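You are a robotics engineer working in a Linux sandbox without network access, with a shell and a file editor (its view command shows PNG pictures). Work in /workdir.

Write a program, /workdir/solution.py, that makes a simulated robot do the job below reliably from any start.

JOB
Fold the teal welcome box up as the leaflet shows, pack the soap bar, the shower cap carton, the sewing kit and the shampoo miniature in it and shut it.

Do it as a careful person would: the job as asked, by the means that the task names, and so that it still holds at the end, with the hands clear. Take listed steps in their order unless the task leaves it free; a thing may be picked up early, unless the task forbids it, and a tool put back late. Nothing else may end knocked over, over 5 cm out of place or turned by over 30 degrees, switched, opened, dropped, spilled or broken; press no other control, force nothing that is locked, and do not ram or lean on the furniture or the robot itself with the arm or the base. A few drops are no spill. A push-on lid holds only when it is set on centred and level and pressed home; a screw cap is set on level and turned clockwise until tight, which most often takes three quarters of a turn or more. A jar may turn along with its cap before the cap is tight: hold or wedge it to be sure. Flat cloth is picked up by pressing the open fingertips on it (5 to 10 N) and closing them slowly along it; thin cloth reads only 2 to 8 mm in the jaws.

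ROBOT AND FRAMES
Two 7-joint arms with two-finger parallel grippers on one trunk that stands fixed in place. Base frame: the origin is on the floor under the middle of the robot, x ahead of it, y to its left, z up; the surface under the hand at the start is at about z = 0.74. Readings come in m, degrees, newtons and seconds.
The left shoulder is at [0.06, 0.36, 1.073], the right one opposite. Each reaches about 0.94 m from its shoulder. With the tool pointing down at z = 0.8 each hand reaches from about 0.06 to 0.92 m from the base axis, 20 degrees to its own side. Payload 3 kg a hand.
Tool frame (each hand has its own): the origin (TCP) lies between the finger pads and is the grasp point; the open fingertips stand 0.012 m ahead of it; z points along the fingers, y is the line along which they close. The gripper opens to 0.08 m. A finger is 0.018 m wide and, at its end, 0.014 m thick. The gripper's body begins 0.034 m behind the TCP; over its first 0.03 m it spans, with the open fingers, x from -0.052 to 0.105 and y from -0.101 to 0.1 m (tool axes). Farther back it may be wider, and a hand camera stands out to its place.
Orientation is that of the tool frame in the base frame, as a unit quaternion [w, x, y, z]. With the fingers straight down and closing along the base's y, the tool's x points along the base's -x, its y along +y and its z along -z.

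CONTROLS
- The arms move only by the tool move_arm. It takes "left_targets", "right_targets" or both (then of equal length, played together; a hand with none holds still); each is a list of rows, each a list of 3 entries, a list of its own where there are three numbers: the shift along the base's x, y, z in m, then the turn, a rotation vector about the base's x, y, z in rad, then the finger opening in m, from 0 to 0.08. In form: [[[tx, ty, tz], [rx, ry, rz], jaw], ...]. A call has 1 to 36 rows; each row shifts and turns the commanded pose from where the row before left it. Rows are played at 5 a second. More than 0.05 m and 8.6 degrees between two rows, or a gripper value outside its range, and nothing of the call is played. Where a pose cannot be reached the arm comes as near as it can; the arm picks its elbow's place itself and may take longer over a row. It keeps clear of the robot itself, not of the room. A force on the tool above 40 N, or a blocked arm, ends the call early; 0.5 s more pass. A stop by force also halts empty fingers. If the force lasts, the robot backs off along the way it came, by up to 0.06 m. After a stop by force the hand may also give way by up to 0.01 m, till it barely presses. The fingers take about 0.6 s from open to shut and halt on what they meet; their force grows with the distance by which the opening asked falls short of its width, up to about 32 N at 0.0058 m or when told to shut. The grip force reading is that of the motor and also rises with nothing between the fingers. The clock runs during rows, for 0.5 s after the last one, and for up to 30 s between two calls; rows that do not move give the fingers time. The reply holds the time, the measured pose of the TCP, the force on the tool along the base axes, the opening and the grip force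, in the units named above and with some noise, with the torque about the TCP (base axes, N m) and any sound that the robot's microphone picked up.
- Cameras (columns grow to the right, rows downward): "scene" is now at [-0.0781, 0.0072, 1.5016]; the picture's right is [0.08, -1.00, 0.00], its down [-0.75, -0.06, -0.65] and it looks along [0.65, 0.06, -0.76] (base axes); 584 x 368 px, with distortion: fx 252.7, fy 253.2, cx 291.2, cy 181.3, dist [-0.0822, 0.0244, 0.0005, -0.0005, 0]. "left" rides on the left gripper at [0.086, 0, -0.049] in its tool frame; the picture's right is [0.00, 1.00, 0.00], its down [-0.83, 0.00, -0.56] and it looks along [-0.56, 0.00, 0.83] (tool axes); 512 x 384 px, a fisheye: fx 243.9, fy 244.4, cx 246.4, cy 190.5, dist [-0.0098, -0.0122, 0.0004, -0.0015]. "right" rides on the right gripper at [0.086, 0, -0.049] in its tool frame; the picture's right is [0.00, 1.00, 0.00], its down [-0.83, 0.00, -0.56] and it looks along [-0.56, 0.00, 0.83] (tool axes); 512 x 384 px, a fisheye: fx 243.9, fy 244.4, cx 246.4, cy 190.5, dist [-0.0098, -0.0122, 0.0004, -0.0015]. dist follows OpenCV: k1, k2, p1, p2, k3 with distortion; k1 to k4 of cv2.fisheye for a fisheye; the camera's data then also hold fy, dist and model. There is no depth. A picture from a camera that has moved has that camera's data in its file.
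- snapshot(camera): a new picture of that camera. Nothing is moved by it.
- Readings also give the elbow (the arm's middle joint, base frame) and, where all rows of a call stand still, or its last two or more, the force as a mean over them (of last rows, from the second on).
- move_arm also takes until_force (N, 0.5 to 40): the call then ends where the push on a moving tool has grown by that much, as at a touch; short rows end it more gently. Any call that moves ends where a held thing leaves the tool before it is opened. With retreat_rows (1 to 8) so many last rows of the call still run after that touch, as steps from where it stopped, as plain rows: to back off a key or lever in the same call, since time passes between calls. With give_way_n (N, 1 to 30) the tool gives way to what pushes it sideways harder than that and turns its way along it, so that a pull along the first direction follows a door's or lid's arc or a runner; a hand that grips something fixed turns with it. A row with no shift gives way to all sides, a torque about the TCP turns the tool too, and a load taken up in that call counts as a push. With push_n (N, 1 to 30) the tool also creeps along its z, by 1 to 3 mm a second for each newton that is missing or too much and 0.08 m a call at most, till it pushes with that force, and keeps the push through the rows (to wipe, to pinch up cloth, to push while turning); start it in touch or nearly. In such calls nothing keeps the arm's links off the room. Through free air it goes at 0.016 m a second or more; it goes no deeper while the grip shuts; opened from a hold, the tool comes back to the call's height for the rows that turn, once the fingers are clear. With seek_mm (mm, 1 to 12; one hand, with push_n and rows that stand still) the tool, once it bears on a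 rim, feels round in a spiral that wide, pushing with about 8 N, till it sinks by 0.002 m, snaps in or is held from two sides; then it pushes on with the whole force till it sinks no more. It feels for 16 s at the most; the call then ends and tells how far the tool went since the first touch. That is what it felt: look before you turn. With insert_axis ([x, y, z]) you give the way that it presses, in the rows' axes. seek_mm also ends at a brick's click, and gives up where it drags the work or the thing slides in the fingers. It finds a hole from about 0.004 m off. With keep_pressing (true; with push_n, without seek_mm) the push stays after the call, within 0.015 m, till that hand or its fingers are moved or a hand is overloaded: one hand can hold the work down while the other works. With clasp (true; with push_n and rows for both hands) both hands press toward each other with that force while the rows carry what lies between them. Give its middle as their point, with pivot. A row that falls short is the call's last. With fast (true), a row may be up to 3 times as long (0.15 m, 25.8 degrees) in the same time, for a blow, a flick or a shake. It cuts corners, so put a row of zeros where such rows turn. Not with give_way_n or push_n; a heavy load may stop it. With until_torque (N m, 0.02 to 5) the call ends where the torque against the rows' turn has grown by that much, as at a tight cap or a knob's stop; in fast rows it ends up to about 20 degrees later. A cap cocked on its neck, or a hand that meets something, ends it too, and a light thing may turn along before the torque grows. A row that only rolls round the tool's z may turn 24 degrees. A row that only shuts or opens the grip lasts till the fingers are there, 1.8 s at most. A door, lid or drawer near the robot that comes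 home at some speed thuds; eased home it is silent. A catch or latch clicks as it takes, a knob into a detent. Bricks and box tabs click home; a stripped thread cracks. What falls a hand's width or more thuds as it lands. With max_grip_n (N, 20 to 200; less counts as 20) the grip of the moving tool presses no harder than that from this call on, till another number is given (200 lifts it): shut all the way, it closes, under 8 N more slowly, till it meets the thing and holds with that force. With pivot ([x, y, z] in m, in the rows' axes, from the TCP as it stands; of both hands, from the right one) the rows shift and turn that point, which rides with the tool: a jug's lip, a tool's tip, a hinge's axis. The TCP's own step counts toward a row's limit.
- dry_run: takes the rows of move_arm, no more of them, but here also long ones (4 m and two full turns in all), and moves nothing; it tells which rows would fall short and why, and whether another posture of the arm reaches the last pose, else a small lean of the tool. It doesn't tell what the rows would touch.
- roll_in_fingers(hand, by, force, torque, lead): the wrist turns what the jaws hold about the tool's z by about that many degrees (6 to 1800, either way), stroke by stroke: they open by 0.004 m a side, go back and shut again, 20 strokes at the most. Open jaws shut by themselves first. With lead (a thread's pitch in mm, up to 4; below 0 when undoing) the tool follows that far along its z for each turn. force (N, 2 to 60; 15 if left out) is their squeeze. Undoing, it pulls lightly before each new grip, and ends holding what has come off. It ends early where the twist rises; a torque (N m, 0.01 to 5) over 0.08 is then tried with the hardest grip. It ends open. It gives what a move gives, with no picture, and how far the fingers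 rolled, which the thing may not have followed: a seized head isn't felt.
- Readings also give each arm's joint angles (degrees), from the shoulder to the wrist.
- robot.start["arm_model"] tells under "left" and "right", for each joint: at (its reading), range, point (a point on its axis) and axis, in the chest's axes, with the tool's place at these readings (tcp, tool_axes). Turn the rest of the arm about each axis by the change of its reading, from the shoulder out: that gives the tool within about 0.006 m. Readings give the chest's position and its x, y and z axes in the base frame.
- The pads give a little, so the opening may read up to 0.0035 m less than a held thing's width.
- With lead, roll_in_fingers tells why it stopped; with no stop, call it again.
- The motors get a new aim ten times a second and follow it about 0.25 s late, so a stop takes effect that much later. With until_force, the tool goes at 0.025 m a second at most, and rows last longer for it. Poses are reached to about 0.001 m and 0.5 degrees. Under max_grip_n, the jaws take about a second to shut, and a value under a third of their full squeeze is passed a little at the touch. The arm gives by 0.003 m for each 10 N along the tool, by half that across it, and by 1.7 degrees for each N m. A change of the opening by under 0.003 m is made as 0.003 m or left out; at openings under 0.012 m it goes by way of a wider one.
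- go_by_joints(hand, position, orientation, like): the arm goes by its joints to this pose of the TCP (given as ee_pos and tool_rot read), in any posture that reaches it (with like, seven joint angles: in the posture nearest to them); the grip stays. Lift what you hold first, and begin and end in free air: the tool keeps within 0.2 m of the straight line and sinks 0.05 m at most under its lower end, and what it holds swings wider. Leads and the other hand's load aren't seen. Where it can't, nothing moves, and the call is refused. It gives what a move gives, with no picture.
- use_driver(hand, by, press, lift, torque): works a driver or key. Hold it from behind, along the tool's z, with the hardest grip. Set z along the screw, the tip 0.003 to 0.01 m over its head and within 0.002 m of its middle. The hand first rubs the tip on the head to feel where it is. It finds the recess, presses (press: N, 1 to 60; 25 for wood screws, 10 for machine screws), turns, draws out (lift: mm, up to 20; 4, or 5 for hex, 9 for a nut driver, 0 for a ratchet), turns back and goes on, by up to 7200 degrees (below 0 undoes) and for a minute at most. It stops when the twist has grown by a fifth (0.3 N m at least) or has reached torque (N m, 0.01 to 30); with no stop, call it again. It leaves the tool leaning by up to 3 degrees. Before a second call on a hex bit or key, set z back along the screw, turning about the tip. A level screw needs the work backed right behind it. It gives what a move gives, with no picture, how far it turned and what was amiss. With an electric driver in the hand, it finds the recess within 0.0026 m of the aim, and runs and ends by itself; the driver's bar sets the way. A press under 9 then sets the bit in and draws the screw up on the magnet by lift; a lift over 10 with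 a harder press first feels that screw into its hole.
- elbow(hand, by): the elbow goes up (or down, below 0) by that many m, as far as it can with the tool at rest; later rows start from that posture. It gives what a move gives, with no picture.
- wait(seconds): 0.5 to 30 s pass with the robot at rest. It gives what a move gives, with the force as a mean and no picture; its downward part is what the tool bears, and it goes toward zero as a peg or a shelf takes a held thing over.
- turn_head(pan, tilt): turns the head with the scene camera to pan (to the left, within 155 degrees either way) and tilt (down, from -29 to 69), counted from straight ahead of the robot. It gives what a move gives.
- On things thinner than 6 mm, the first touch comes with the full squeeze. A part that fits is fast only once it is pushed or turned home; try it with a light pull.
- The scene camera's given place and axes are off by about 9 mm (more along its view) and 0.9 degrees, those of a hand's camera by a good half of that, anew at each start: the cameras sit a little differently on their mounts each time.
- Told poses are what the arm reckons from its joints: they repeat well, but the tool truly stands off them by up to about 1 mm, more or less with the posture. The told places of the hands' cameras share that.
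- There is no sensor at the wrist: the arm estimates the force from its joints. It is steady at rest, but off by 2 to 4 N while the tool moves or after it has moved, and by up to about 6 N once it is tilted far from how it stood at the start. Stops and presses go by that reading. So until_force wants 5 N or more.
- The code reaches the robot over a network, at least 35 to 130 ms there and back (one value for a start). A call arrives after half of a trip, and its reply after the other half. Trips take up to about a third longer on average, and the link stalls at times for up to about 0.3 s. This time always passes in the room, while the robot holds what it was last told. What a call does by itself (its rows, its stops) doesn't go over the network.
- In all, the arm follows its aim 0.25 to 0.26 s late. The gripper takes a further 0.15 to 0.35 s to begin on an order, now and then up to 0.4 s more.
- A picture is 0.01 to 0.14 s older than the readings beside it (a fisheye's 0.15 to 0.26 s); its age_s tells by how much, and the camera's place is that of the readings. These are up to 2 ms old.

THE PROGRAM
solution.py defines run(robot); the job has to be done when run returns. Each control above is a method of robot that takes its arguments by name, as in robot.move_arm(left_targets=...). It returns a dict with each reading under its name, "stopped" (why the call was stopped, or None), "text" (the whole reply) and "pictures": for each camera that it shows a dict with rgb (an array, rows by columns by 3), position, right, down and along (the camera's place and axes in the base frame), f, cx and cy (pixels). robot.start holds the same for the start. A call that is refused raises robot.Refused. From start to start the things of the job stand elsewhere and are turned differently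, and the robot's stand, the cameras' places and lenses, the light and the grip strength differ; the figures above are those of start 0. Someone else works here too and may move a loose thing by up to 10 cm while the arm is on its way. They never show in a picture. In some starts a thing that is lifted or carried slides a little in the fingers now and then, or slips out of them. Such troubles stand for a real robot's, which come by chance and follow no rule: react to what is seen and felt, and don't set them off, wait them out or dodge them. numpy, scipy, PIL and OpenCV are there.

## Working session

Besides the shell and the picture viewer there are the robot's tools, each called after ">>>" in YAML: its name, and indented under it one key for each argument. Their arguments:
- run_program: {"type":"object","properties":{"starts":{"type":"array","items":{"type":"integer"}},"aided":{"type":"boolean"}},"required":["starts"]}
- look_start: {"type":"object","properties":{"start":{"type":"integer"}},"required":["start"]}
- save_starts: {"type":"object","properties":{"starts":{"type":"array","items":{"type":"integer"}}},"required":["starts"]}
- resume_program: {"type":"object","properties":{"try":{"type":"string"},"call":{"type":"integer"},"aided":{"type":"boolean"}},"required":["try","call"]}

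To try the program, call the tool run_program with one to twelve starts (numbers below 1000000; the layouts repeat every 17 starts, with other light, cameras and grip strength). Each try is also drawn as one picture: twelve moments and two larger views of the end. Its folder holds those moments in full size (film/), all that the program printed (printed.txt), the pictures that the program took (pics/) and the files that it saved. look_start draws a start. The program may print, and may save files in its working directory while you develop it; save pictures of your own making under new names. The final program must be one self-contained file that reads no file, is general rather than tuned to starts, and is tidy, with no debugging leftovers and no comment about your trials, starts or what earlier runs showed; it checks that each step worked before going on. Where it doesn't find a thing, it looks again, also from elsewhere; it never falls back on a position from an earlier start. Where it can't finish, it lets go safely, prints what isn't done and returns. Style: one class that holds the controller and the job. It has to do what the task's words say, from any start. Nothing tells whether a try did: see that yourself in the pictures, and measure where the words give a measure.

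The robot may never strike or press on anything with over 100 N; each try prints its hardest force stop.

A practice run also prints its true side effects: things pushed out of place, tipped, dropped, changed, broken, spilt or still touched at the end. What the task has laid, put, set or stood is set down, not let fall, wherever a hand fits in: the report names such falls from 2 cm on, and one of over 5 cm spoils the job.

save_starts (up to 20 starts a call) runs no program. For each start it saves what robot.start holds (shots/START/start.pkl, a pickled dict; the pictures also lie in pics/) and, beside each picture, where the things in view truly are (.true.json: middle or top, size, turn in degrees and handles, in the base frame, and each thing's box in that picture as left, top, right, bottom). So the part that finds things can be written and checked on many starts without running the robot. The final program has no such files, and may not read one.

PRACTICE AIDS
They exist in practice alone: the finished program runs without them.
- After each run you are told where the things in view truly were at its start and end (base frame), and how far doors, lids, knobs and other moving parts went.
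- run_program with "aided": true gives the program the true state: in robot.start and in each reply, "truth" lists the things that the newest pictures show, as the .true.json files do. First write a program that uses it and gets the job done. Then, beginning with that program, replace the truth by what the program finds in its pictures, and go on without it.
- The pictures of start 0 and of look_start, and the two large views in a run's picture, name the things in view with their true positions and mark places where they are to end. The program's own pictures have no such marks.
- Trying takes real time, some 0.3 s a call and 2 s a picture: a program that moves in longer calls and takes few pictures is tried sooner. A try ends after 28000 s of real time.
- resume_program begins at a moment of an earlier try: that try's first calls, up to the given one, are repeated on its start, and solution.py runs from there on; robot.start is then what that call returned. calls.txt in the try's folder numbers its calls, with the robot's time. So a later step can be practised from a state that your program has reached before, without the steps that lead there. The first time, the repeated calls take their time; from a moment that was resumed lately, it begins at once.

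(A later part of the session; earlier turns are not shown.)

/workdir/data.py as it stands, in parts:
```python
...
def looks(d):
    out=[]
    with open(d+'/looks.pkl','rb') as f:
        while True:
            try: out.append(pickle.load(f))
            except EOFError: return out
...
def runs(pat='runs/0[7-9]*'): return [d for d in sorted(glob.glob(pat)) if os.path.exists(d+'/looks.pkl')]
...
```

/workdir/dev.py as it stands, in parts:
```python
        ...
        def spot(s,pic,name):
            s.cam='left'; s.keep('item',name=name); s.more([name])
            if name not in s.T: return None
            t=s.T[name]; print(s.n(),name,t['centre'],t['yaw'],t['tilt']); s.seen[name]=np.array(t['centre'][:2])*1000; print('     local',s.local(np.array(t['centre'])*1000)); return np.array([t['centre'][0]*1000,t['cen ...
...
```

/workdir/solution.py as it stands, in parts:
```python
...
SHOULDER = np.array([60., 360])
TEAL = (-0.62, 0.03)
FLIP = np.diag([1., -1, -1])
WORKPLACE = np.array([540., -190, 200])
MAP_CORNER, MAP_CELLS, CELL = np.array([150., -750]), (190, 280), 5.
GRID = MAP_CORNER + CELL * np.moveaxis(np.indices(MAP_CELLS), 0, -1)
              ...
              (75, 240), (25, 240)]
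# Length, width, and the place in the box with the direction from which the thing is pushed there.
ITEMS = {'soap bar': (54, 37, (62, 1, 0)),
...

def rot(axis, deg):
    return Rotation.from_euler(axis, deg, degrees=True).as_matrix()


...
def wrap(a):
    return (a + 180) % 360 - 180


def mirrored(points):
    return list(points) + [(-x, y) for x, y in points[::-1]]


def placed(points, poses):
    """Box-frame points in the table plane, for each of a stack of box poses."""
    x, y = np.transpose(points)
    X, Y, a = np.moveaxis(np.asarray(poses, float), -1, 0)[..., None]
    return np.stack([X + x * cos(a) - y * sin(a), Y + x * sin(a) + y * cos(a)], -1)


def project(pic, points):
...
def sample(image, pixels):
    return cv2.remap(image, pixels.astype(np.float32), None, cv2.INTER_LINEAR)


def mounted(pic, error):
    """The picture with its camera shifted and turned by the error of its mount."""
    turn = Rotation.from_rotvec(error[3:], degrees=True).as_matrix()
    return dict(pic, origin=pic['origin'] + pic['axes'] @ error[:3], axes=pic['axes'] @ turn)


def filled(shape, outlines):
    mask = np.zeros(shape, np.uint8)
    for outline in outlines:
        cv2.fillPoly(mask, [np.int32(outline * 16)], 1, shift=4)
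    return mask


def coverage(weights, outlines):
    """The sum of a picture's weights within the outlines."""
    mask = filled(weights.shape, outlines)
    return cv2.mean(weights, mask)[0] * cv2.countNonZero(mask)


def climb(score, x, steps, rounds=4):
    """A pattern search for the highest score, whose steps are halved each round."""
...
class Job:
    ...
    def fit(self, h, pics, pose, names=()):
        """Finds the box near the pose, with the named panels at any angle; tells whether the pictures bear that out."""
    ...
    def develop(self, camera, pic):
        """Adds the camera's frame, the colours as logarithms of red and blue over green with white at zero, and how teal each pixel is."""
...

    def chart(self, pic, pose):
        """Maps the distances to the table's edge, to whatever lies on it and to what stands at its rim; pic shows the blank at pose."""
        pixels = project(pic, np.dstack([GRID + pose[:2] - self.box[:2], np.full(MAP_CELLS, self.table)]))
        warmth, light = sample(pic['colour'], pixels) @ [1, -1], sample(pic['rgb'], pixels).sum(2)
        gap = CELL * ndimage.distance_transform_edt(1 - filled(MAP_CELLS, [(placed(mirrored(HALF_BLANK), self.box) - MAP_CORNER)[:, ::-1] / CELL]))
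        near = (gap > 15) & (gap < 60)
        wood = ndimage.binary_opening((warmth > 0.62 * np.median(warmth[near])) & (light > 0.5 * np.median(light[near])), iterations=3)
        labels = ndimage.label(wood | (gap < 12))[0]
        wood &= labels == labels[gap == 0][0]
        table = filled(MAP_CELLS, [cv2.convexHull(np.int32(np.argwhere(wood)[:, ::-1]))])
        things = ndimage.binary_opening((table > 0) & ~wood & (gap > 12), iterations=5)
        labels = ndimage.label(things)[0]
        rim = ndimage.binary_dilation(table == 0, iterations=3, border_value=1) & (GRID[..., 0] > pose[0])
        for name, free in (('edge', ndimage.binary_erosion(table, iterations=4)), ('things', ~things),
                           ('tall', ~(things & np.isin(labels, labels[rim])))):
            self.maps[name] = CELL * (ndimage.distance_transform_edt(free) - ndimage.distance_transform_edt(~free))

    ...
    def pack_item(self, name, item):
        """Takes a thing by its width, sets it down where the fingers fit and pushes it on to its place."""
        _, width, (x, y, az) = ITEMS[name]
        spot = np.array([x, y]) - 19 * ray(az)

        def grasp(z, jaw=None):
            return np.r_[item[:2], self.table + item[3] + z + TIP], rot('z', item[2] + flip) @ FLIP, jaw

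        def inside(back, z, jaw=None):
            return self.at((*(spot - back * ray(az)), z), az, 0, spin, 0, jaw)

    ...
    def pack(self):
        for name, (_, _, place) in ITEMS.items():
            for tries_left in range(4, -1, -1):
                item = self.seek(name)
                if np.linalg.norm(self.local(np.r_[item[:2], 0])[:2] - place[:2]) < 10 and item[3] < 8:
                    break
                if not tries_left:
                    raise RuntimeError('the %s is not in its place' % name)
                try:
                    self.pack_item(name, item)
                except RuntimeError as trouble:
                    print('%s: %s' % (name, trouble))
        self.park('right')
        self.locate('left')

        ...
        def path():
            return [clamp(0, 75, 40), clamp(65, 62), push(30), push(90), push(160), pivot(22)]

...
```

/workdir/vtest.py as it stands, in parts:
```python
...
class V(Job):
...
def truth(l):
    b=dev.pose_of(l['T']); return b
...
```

View /tmp/a.png

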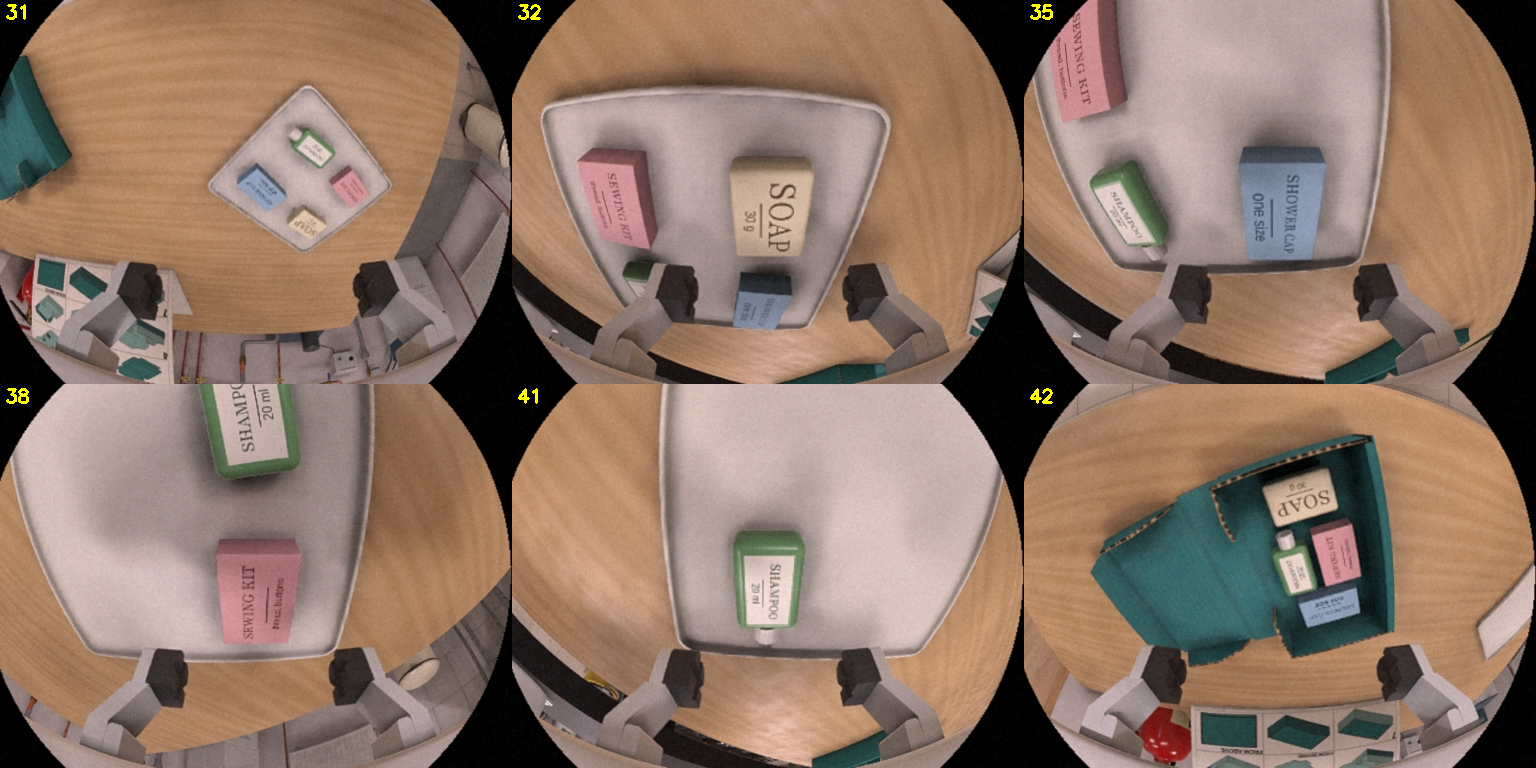

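```bash
cd /workdir; python - <<'E'
s=open('solution.py').read()
a=s.index("# Length, width, and the place"); b=s.index("def rot(")
s=s[:a]+'''# Length, width, colour, and the place in the box with the direction in which the thing is pushed there.
ITEMS = {'soap bar': (54, 37, (0.06, -0.11), (62, 1, 0)),
         'shower cap carton': (60, 36, (-0.19, 0.16), (-62, 1, 180)),
         'sewing kit': (56, 36, (0.28, 0.06), (0, -19, -90)),
         'shampoo miniature': (53, 31, (-0.27, -0.26), (0, 21, -90))}
ITEM_HEIGHT = 17


'''+s[b:]
s=s.replace("TEAL = (-0.62, 0.03)\n","TEAL, WOOD, TRAY = (-0.62, 0.03), (0.19, -0.26), (0.025, 0)\n")
s=s.replace('''    def chart(self, pic, pose):''','''    def spot(self, h, pic, name):
        """A thing's place, its turn and the height of its underside, or None if the picture does not show it."""
        length, width, own, _ = ITEMS[name]
        pic = mounted(pic, self.mount[h])
        colour = cv2.blur(pic['colour'], (3, 3))
        nearest = np.min([np.linalg.norm(colour - other, axis=2) for other in (TEAL, WOOD, TRAY, *(item[2] for item in ITEMS.values()))], 0)
        mask = (np.linalg.norm(colour - own, axis=2) <= np.minimum(nearest, 0.18)) & (pic['rgb'].max(2) > 45)
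        mask = ndimage.binary_opening(ndimage.binary_fill_holes(ndimage.binary_closing(mask, iterations=2)), iterations=2)
        weights = np.float32(2 * mask - 1)
        corners = mirrored([(length / 2, -width / 2), (length / 2, 0), (length / 2, width / 2), (0, width / 2), (0, -width / 2)])

        def outline(x):
            points = [np.c_[placed(corners, x[:3]), np.full(len(corners), self.table + x[3] + z)] for z in (0, ITEM_HEIGHT)]
            return [cv2.convexHull(np.float32(project(pic, np.vstack(points))))]

        def match(x):
            return coverage(weights, outline(x)) if -3 < x[3] < 50 else -np.inf

        labels = ndimage.label(sample(weights, project(pic, np.dstack([GRID, np.full(MAP_CELLS, self.table + ITEM_HEIGHT)]))) > 0)[0]
        sizes = np.bincount(labels[self.maps['edge'] > -20], minlength=2)[1:] * CELL ** 2 / (length * width)
        found, best = None, 0.6
        for k in np.flatnonzero((sizes > 0.4) & (sizes < 4)):
            starts = [np.r_[GRID[labels == k + 1].mean(0), yaw, 3.5] for yaw in range(0, 180, 15)]
            x = max(starts, key=match)
            sight = (pic['origin'] - [*x[:2], self.table + 12])
            steps = np.r_[np.diag([4, 4, 8, 0])[:3], [np.r_[6 * sight[:2] / sight[2], 0, 6]]]
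            x = climb(match, x, steps)[0]
            if x[3] < 11:
                x = climb(match, x + steps[3] * (3.5 - x[3]) / 6, steps[:3] / 2, 3)[0]
            share = match(x) / coverage(abs(weights), outline(x))
            if share > best:
                found, best = x, share
        self.found = best
        return found

    def chart(self, pic, pose):''')
s=s.replace("        _, width, (x, y, az) = ITEMS[name]","        _, width, _, (x, y, az) = ITEMS[name]").replace("for name, (_, _, place) in ITEMS","for name, (_, _, _, place) in ITEMS")
open('solution.py','w').write(s)
E
cat > /tmp/itest.py <<'E'
import sys; sys.path.insert(0,'/workdir')
from vtest import *
for d in data.runs(sys.argv[1] if len(sys.argv)>1 else 'runs/07[79]*'):
    L=data.looks(d); I=[l for l in L if l['kind']=='item']
    if not I: continue
    j=V(R); j.dbg={}; C=[l for l in L if l['kind']=='cal' and l['h']=='left']
    j.box=truth(L[0]); j.chart(j.develop('scene',L[0]['pic']),j.box)
    j.angle.update(C[0]['known']); j.fit('left',[j.develop('left',l['pic']) for l in C],truth(C[0]))
    print(d[5:]); t0=time.time()
    for l in I:
        pic=j.develop('left',l['pic']); out=''
        for name in ITEMS:
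            x=j.spot('left',pic,name); t=l['T'].get(name)
            if name!=l['name'] and (x is None or t is not None and np.hypot(*(x[:2]-np.array(t['centre'][:2])*1000))<9): continue
            if t is None or x is None: out+=' %s %s truth %s'%(name[:6],x,t and t['centre']); continue
            c=np.array(t['centre'])*1000; e=rot('z',-t['yaw'])[:2,:2]@(x[:2]-c[:2])
            out+=' %s%s %.2f [%.1f %.1f %.1f z%.0f]'%('!!' if name!=l['name'] else '',name[:4],j.found,*e,wrap(2*(x[2]-t['yaw']))/2,x[3]-(c[2]-8.5-740.4))
        print(' %.0f'%(pic['origin'][2]-740),out,end=';')
    print(' %.2fs'%((time.time()-t0)/4/len(I)))
E
python /tmp/itest.py
```

```text
077_start9
 250  soap 0.84 [-269.5 -85.0 -75.0 z32]; 111  soap 0.98 [-40.7 115.8 12.0 z46]; 0.09s
079_start19
 290  soap 0.98 [-20.2 -289.6 -22.0 z46]; 116  soap 1.00 [-39.8 7.6 87.0 z0]; 210  soap b None truth [0.473, -0.185, 0.752]; 290  !!soap 1.00 [-639.7 257.9 -75.0 z42] show 0.86 [-2.6 0.8 -3.0 z0]; 115  show 0.97 [-0.4 -0.4 0.0 z0]; 211  show 0.96 [0.1 0.9 0.0 z1]; 290  !!soap 1.00 [-630.8 253.7 -74.0 z46] sewi 0.84 [0.7 -1.5 -1.0 z0]; 115  !!soap 0.71 [-631.4 361.1 -7.0 z1] sewi 0.96 [-1.0 -0.2 1.0 z0]; 210  sewi 0.86 [-0.9 -0.3 2.0 z1]; 290  !!soap 1.00 [-621.5 254.2 42.0 z45] shampo None truth [0.594, 0.272, 0.752]; 115  shampo None truth [0.594, 0.272, 0.752]; 210  sham 0.66 [-4.7 -0.7 0.0 z0]; 0.07s
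079_start20
 289  soap 0.99 [171.3 173.8 -2.0 z45]; 115  soap 0.92 [-0.7 -0.1 0.0 z0]; 209  soap 0.83 [217.1 -659.5 -56.0 z12]; 290  !!soap 0.77 [101.7 -530.7 79.0 z36] show 0.90 [-0.1 1.5 2.0 z0]; 115  show 0.95 [-0.9 0.2 1.0 z0]; 210  !!soap 0.91 [-610.5 -315.6 28.0 z0] show 0.91 [-0.6 0.8 0.0 z0]; 290  !!soap 0.86 [74.3 -568.6 11.0 z0] sewi 0.92 [-0.1 0.4 1.0 z0]; 115  sewi 0.92 [3.9 -41.2 -6.0 z0]; 115  sewi 0.92 [-0.4 -0.4 -1.0 z0]; 210  !!soap 0.95 [-49.2 -525.0 -48.0 z45] sewi 0.86 [0.7 0.8 0.0 z1]; 290  !!soap 1.00 [629.9 -275.9 -86.0 z45] sham 0.71 [-6.9 -0.5 -1.0 z0]; 115  sham 0.75 [-4.4 -0.9 0.0 z0]; 210  !!soap 0.96 [-40.0 -534.8 30.0 z42] sham 0.73 [-3.5 1.4 -1.0 z0]; 0.08s
079_start22
 290  soap 1.00 [-259.1 95.2 68.0 z46]; 115  soap 0.91 [1.6 0.7 -2.0 z0]; 210  soap 0.99 [517.3 372.3 -18.0 z0]; 290  !!soap 1.00 [-582.2 204.0 26.0 z45] show 0.83 [1.0 2.0 0.0 z0]; 116  show 0.99 [3.4 0.9 0.0 z0]; 210  !!soap 0.88 [-195.9 -20.0 -20.0 z18] show 0.97 [0.6 2.9 1.0 z0]; 290  !!soap 1.00 [-566.8 194.6 -79.0 z45] sewi 0.91 [0.6 1.4 0.0 z0]; 115  !!soap 0.98 [-298.9 42.8 76.0 z24] sewi 0.93 [-0.2 0.1 0.0 z0]; 210  !!soap 1.00 [66.7 -120.6 -33.0 z47] sewi 0.87 [1.6 -0.3 -3.0 z1]; 290  !!soap 0.99 [-541.7 185.2 -88.0 z46] shampo None truth [0.582, 0.044, 0.752]; 115  sham 0.76 [-2.4 0.6 -2.0 z0]; 210  !!soap 0.93 [105.1 -123.7 -20.0 z43] shampo None truth [0.557, -0.233, 0.751]; 113  shampo None truth [0.557, -0.233, 0.751]; 210  shampo None truth [0.557, -0.233, 0.751]; 114  sham 0.80 [-1.2 -0.1 1.0 z1]; 211  !!soap 0.95 [558.6 414.2 -15.0 z1] shampo None truth [0.557, -0.233, 0.751]; 114  shampo None truth [0.557, -0.233, 0.751]; 211  !!soap 0.92 [522.1 388.2 11.0 z13] shampo None truth [0.557, -0.233, 0.751]; 0.08s
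079_start25
 291  soap 1.00 [-52.8 -393.2 -81.0 z45]; 114  soap b None truth [0.695, 0.19, 0.752]; 210  soap 1.00 [-57.5 -101.3 -34.0 z46]; 291  !!soap 0.99 [-682.3 257.0 37.0 z46] show 0.86 [-1.4 3.1 1.0 z0]; 116  !!soap 0.72 [-452.8 96.4 7.0 z0] show 0.98 [1.1 0.8 0.0 z0]; 210  !!soap 0.91 [69.4 -108.0 -20.0 z22] show 0.96 [1.4 1.3 -1.0 z1]; 290  !!soap 0.97 [-683.2 246.0 36.0 z47] sewi 0.79 [-1.3 0.5 -6.0 z0]; 115  !!soap 0.79 [-243.0 641.4 74.0 z1] sewi 0.92 [-0.9 0.2 0.0 z0]; 210  !!soap 0.93 [-52.7 -73.5 -19.0 z46] sewi 0.84 [-1.6 0.8 -3.0 z1]; 289  !!soap 1.00 [-741.2 272.2 -35.0 z0] shampo None truth [0.57, 0.206, 0.752]; 115  !!soap 0.77 [-467.3 143.5 -5.0 z24] shampo None truth [0.57, 0.206, 0.752]; 210  !!soap 0.94 [41.4 -101.8 -21.0 z47] sham 0.69 [-10.8 0.1 0.0 z1]; 0.08s
079_start27
 290  soap 1.00 [-113.4 -367.6 -43.0 z45]; 115  soap b None truth [0.774, 0.154, 0.752]; 210  soap 1.00 [-44.4 -105.8 -22.0 z47] !!sewi 0.70 [-10.3 0.9 -1.0 z0]; 290  !!soap 1.00 [-575.6 208.7 -81.0 z46] show 0.85 [-0.5 3.0 -2.0 z0]; 115  !!soap 0.86 [-128.6 18.4 -76.0 z31] show 0.98 [0.3 0.9 1.0 z0]; 210  show 0.93 [0.6 0.7 0.0 z1]; 290  !!soap 0.98 [-549.4 185.5 20.0 z46] sewi 0.82 [-1.2 1.5 -2.0 z0]; 115  !!soap 0.83 [-462.2 255.8 72.0 z46] sewi 0.95 [-0.6 0.4 0.0 z0]; 210  !!soap 1.00 [-52.6 -66.4 -20.0 z47] sewi 0.86 [-0.8 -0.9 -1.0 z1]; 290  !!soap 1.00 [-537.6 202.3 -83.0 z47] shampo None truth [0.655, 0.114, 0.752]; 115  !!soap 0.86 [-190.1 219.1 -59.0 z25] shampo None truth [0.655, 0.114, 0.752]; 210  sham 0.64 [-7.1 -0.2 -1.0 z1]; 0.07s
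```

```bash
cd /workdir; cat > /tmp/cls.py <<'E'
import sys; sys.path.insert(0,'/workdir')
from vtest import *
ims=[]
P=[TEAL,WOOD,TRAY]+[i[2] for i in ITEMS.values()]; C=np.uint8([(128,128,0),(40,90,140),(255,255,255),(0,255,255),(255,100,0),(200,0,255),(0,255,0),(0,0,0)])
for a in sys.argv[1:]:
    d,k=a.split(':'); L=data.looks('runs/079_start'+d); I=[l for l in L if l['kind']=='item']; j=V(R)
    for l in L:
        if l['kind']=='cal' and l['h']=='left': j.develop('left',l['pic'])
    pic=j.develop('left',I[int(k)]['pic']); c=cv2.blur(pic['colour'],(3,3)); D=np.array([np.linalg.norm(c-p,axis=2) for p in P]); m=np.where(D.min(0)<.18,D.argmin(0),7)
    ims.append(np.vstack([pic['rgb'][:,:,::-1],C[m]]))
cv2.imwrite('/tmp/a.png',np.hstack(ims))
E
python /tmp/cls.py 25:0 25:1 27:10
```

```text
(no output)
```

View /tmp/a.png

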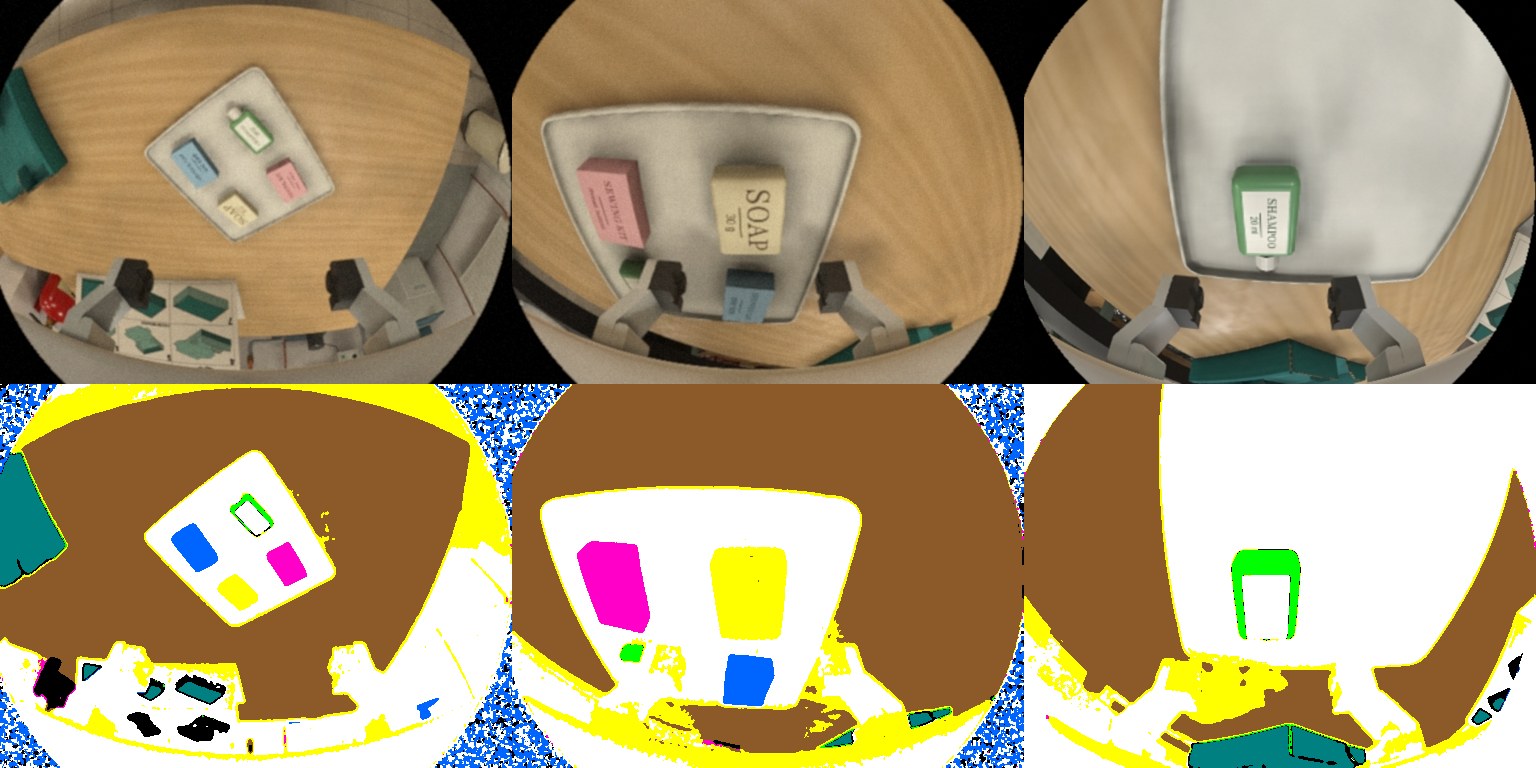

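```bash
cd /workdir; python - <<'E'
s=open('solution.py').read()
a=s.index("    def spot(self, h, pic, name):"); b=s.index("    def chart(self")
s=s[:a]+'''    def spot(self, h, pic, name):
        """A thing's place, its turn and the height of its underside, or None if the picture does not show it."""
        length, width, own, _ = ITEMS[name]
        pic = mounted(pic, self.mount[h])
        colour = cv2.blur(pic['colour'], (3, 3))
        nearest = np.min([np.linalg.norm(colour - other, axis=2) for other in (TEAL, WOOD, TRAY, *(item[2] for item in ITEMS.values()))], 0)
        mask = (np.linalg.norm(colour - own, axis=2) <= np.minimum(nearest, 0.22)) & (pic['rgb'].max(2) > 45)
        labels = ndimage.label(ndimage.binary_opening(mask, np.ones((3, 3))), np.ones((3, 3)))[0]
        cells = project(pic, np.dstack([GRID, np.full(MAP_CELLS, self.table + ITEM_HEIGHT)]))
        corners = np.array([(x, y) for x in (-0.5, 0, 0.5) for y in (-0.5, 0, 0.5)]) * [length, width]

        def match(x):
            points = [np.c_[placed(corners, x[:3]), np.full(len(corners), self.table + x[3] + z)] for z in (0, ITEM_HEIGHT)]
            outline = cv2.convexHull(np.float32(project(pic, np.vstack(points))))
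            shared = cv2.intersectConvexConvex(outline, hull)[0]
            return shared / (cv2.contourArea(outline) + cv2.contourArea(hull) - shared) * (-3 < x[3] < 45)

        found, best = None, 0.62
        for k in 1 + np.flatnonzero(np.bincount(labels.ravel())[1:] > 60):
            hull = cv2.convexHull(np.float32(np.argwhere(labels == k)[:, ::-1]))
            blob = filled(mask.shape, [hull])
            inside = sample(blob, cells) > 0
            if not 0.5 < inside.sum() * CELL ** 2 / (length * width) < 4 or self.maps['edge'][inside].min() < -25:
                continue
            rim = ndimage.binary_dilation(blob, iterations=5) & ~ndimage.binary_dilation(blob, iterations=2)
            if np.percentile(np.linalg.norm(colour[rim] - np.median(colour[labels == k], 0), axis=1), 30) < 0.07:
                continue
            x = max((np.r_[GRID[inside].mean(0), yaw, 3.5] for yaw in range(0, 180, 15)), key=match)
            sight = pic['origin'] - [*x[:2], self.table + 12]
            steps = np.r_[np.diag([4, 4, 8, 0])[:3], [np.r_[6 * sight[:2] / sight[2], 0, 6]]]
            x, share = climb(match, x, steps, 5)
            if x[3] < 12:
                x, share = climb(match, x + steps[3] * (3.5 - x[3]) / 6, steps[:3] / 2)
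            if share > best:
                found, best = x, share
        self.found = best
        return found

'''+s[b:]
s=s.replace("(53, 31, (-0.27, -0.26),","(53, 31, (-0.22, -0.22),")
open('solution.py','w').write(s)
E
python /tmp/itest.py
```

```text
077_start9
 250  soap 0.86 [-1.3 1.1 1.0 z0]; 111  soap 0.98 [-1.8 -0.6 0.5 z0]; 0.08s
079_start19
 290  soap 0.91 [-0.6 -1.0 -3.5 z0]; 116  soap 0.98 [0.8 -0.4 0.5 z0] !!show 0.89 [11.9 0.8 0.5 z0]; 210  soap 0.79 [0.2 6.9 -2.5 z0]; 290  show 0.95 [-2.0 1.0 -2.0 z0]; 115  show 0.99 [-0.1 -0.4 0.5 z0]; 211  show 0.96 [-0.2 0.8 0.5 z1]; 290  !!show 0.69 [29.5 3.9 4.0 z1] sewi 0.94 [-0.8 -1.1 0.0 z0]; 115  sewi 0.98 [-0.8 0.0 1.0 z0] !!sham 0.65 [-15.4 -0.1 0.5 z0]; 210  sewi 0.95 [-0.4 -0.6 0.0 z1]; 290  !!show 0.68 [28.1 4.5 4.5 z0] shampo None truth [0.594, 0.272, 0.752]; 115  sham 0.90 [-4.8 -1.5 1.0 z0]; 210  sham 0.90 [-7.8 -0.7 1.0 z0]; 0.07s
079_start20
 289  soap 0.89 [0.4 -0.4 0.5 z0]; 115  soap 0.98 [-0.6 -0.4 0.0 z0]; 209  soap 0.83 [0.3 -2.5 -6.5 z0]; 290  show 0.97 [-0.1 1.1 1.5 z0]; 115  show 0.98 [-0.6 0.2 0.5 z0]; 210  show 0.98 [-0.1 -0.1 0.0 z0]; 290  !!show 0.69 [24.4 0.2 0.5 z0] sewi 0.98 [0.4 0.6 0.0 z0]; 115  sewi 0.97 [4.1 -41.3 -7.0 z0]; 115  sewi 0.97 [0.3 -0.2 -0.5 z0]; 210  sewi 0.94 [0.7 1.2 -1.5 z1]; 290  !!show 0.68 [16.7 -0.2 -0.5 z0] sham 0.90 [-7.0 -0.3 -0.5 z0]; 115  sham 0.91 [-3.8 -0.3 -0.5 z0]; 210  sham 0.89 [-3.9 1.2 -0.5 z0]; 0.07s
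079_start22
 290  soap 0.94 [1.5 1.2 0.5 z0]; 115  soap 0.92 [2.3 1.2 -0.5 z0]; 210  soap 0.80 [1.6 7.2 -3.0 z0]; 290  show 0.93 [1.7 2.1 1.0 z0]; 116  show 0.98 [3.1 1.0 0.0 z0]; 210  show 0.95 [0.3 2.1 1.5 z0]; 290  !!show 0.65 [29.9 7.1 7.5 z0] sewi 0.95 [1.5 1.8 0.0 z0]; 115  sewi 0.96 [-0.4 0.2 0.0 z0] !!sham 0.75 [-11.5 0.6 0.0 z0]; 210  sewi 0.95 [1.1 -0.1 -1.0 z1]; 290  !!show 0.64 [30.6 2.6 -5.5 z1] sham 0.75 [-2.0 2.3 0.0 z0]; 115  !!soap 0.73 [-63.6 418.1 53.5 z1] sham 0.91 [-2.3 0.7 -0.5 z0]; 210  sham 0.87 [-3.1 -0.1 -2.0 z1]; 113  !!show 0.76 [11.1 12.0 -89.5 z1] sham 0.90 [-2.6 0.3 1.0 z1]; 210  sham 0.88 [-2.9 0.1 -1.0 z1]; 114  !!show 0.75 [6.8 11.2 -76.0 z1] sham 0.92 [-2.2 -0.5 0.5 z1]; 211  sham 0.88 [-2.8 0.1 -1.0 z1]; 114  !!show 0.76 [7.5 11.9 -77.5 z1] sham 0.91 [-1.6 -0.9 0.5 z1]; 211  sham 0.89 [-2.9 -0.1 -1.5 z1]; 0.07s
079_start25
 291  soap 0.84 [-1.1 1.1 -7.0 z0]; 114  soap 0.95 [0.2 -0.5 -0.5 z0]; 210  soap 0.79 [1.8 6.9 -1.0 z0] !!sewi 0.85 [-11.5 -2.3 7.5 z0]; 291  show 0.94 [-1.2 3.3 -2.0 z0] !!sham 0.74 [-206.4 353.4 68.5 z0]; 116  !!soap 0.62 [-412.9 153.6 5.5 z24] show 0.99 [0.7 0.8 0.0 z0]; 210  show 0.95 [1.1 0.8 -0.5 z1]; 290  !!show 0.67 [30.3 1.2 6.0 z1] sewi 0.92 [-2.4 1.5 -2.0 z0] !!sham 0.63 [-241.2 329.4 -4.0 z0]; 115  sewi 0.97 [-1.4 0.2 -0.5 z0] !!sham 0.82 [-9.8 0.4 -0.5 z0]; 210  sewi 0.95 [-1.9 0.7 -2.0 z1]; 289  !!show 0.65 [29.7 -2.0 -7.5 z0] shampo None truth [0.57, 0.206, 0.752]; 115  sham 0.91 [-3.1 1.1 0.0 z0]; 210  sham 0.89 [-9.5 -0.1 0.5 z1]; 0.08s
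079_start27
 290  soap 0.88 [0.3 1.5 4.5 z0]; 115  soap 0.94 [1.6 -1.0 0.0 z0] !!sham 0.73 [180.4 404.3 52.5 z0]; 210  soap 0.78 [1.6 7.2 -0.5 z1]; 290  show 0.93 [-0.3 2.8 0.5 z0]; 115  show 0.98 [0.1 0.4 0.0 z0] !!sham 0.75 [160.7 398.3 44.5 z0]; 210  show 0.97 [0.3 0.4 0.0 z1]; 290  sewi 0.91 [-0.9 -0.0 3.5 z0]; 115  sewi 0.97 [-0.4 0.0 0.5 z0] !!sham 0.80 [-9.8 0.5 0.5 z0]; 210  sewi 0.94 [-0.3 -0.6 -1.0 z1]; 290  !!show 0.62 [35.8 1.6 4.0 z1] sham 0.79 [-4.9 3.4 2.0 z0]; 115  sham 0.90 [-3.1 1.6 0.5 z0]; 210  sham 0.89 [-8.7 -0.3 0.0 z1]; 0.07s
```

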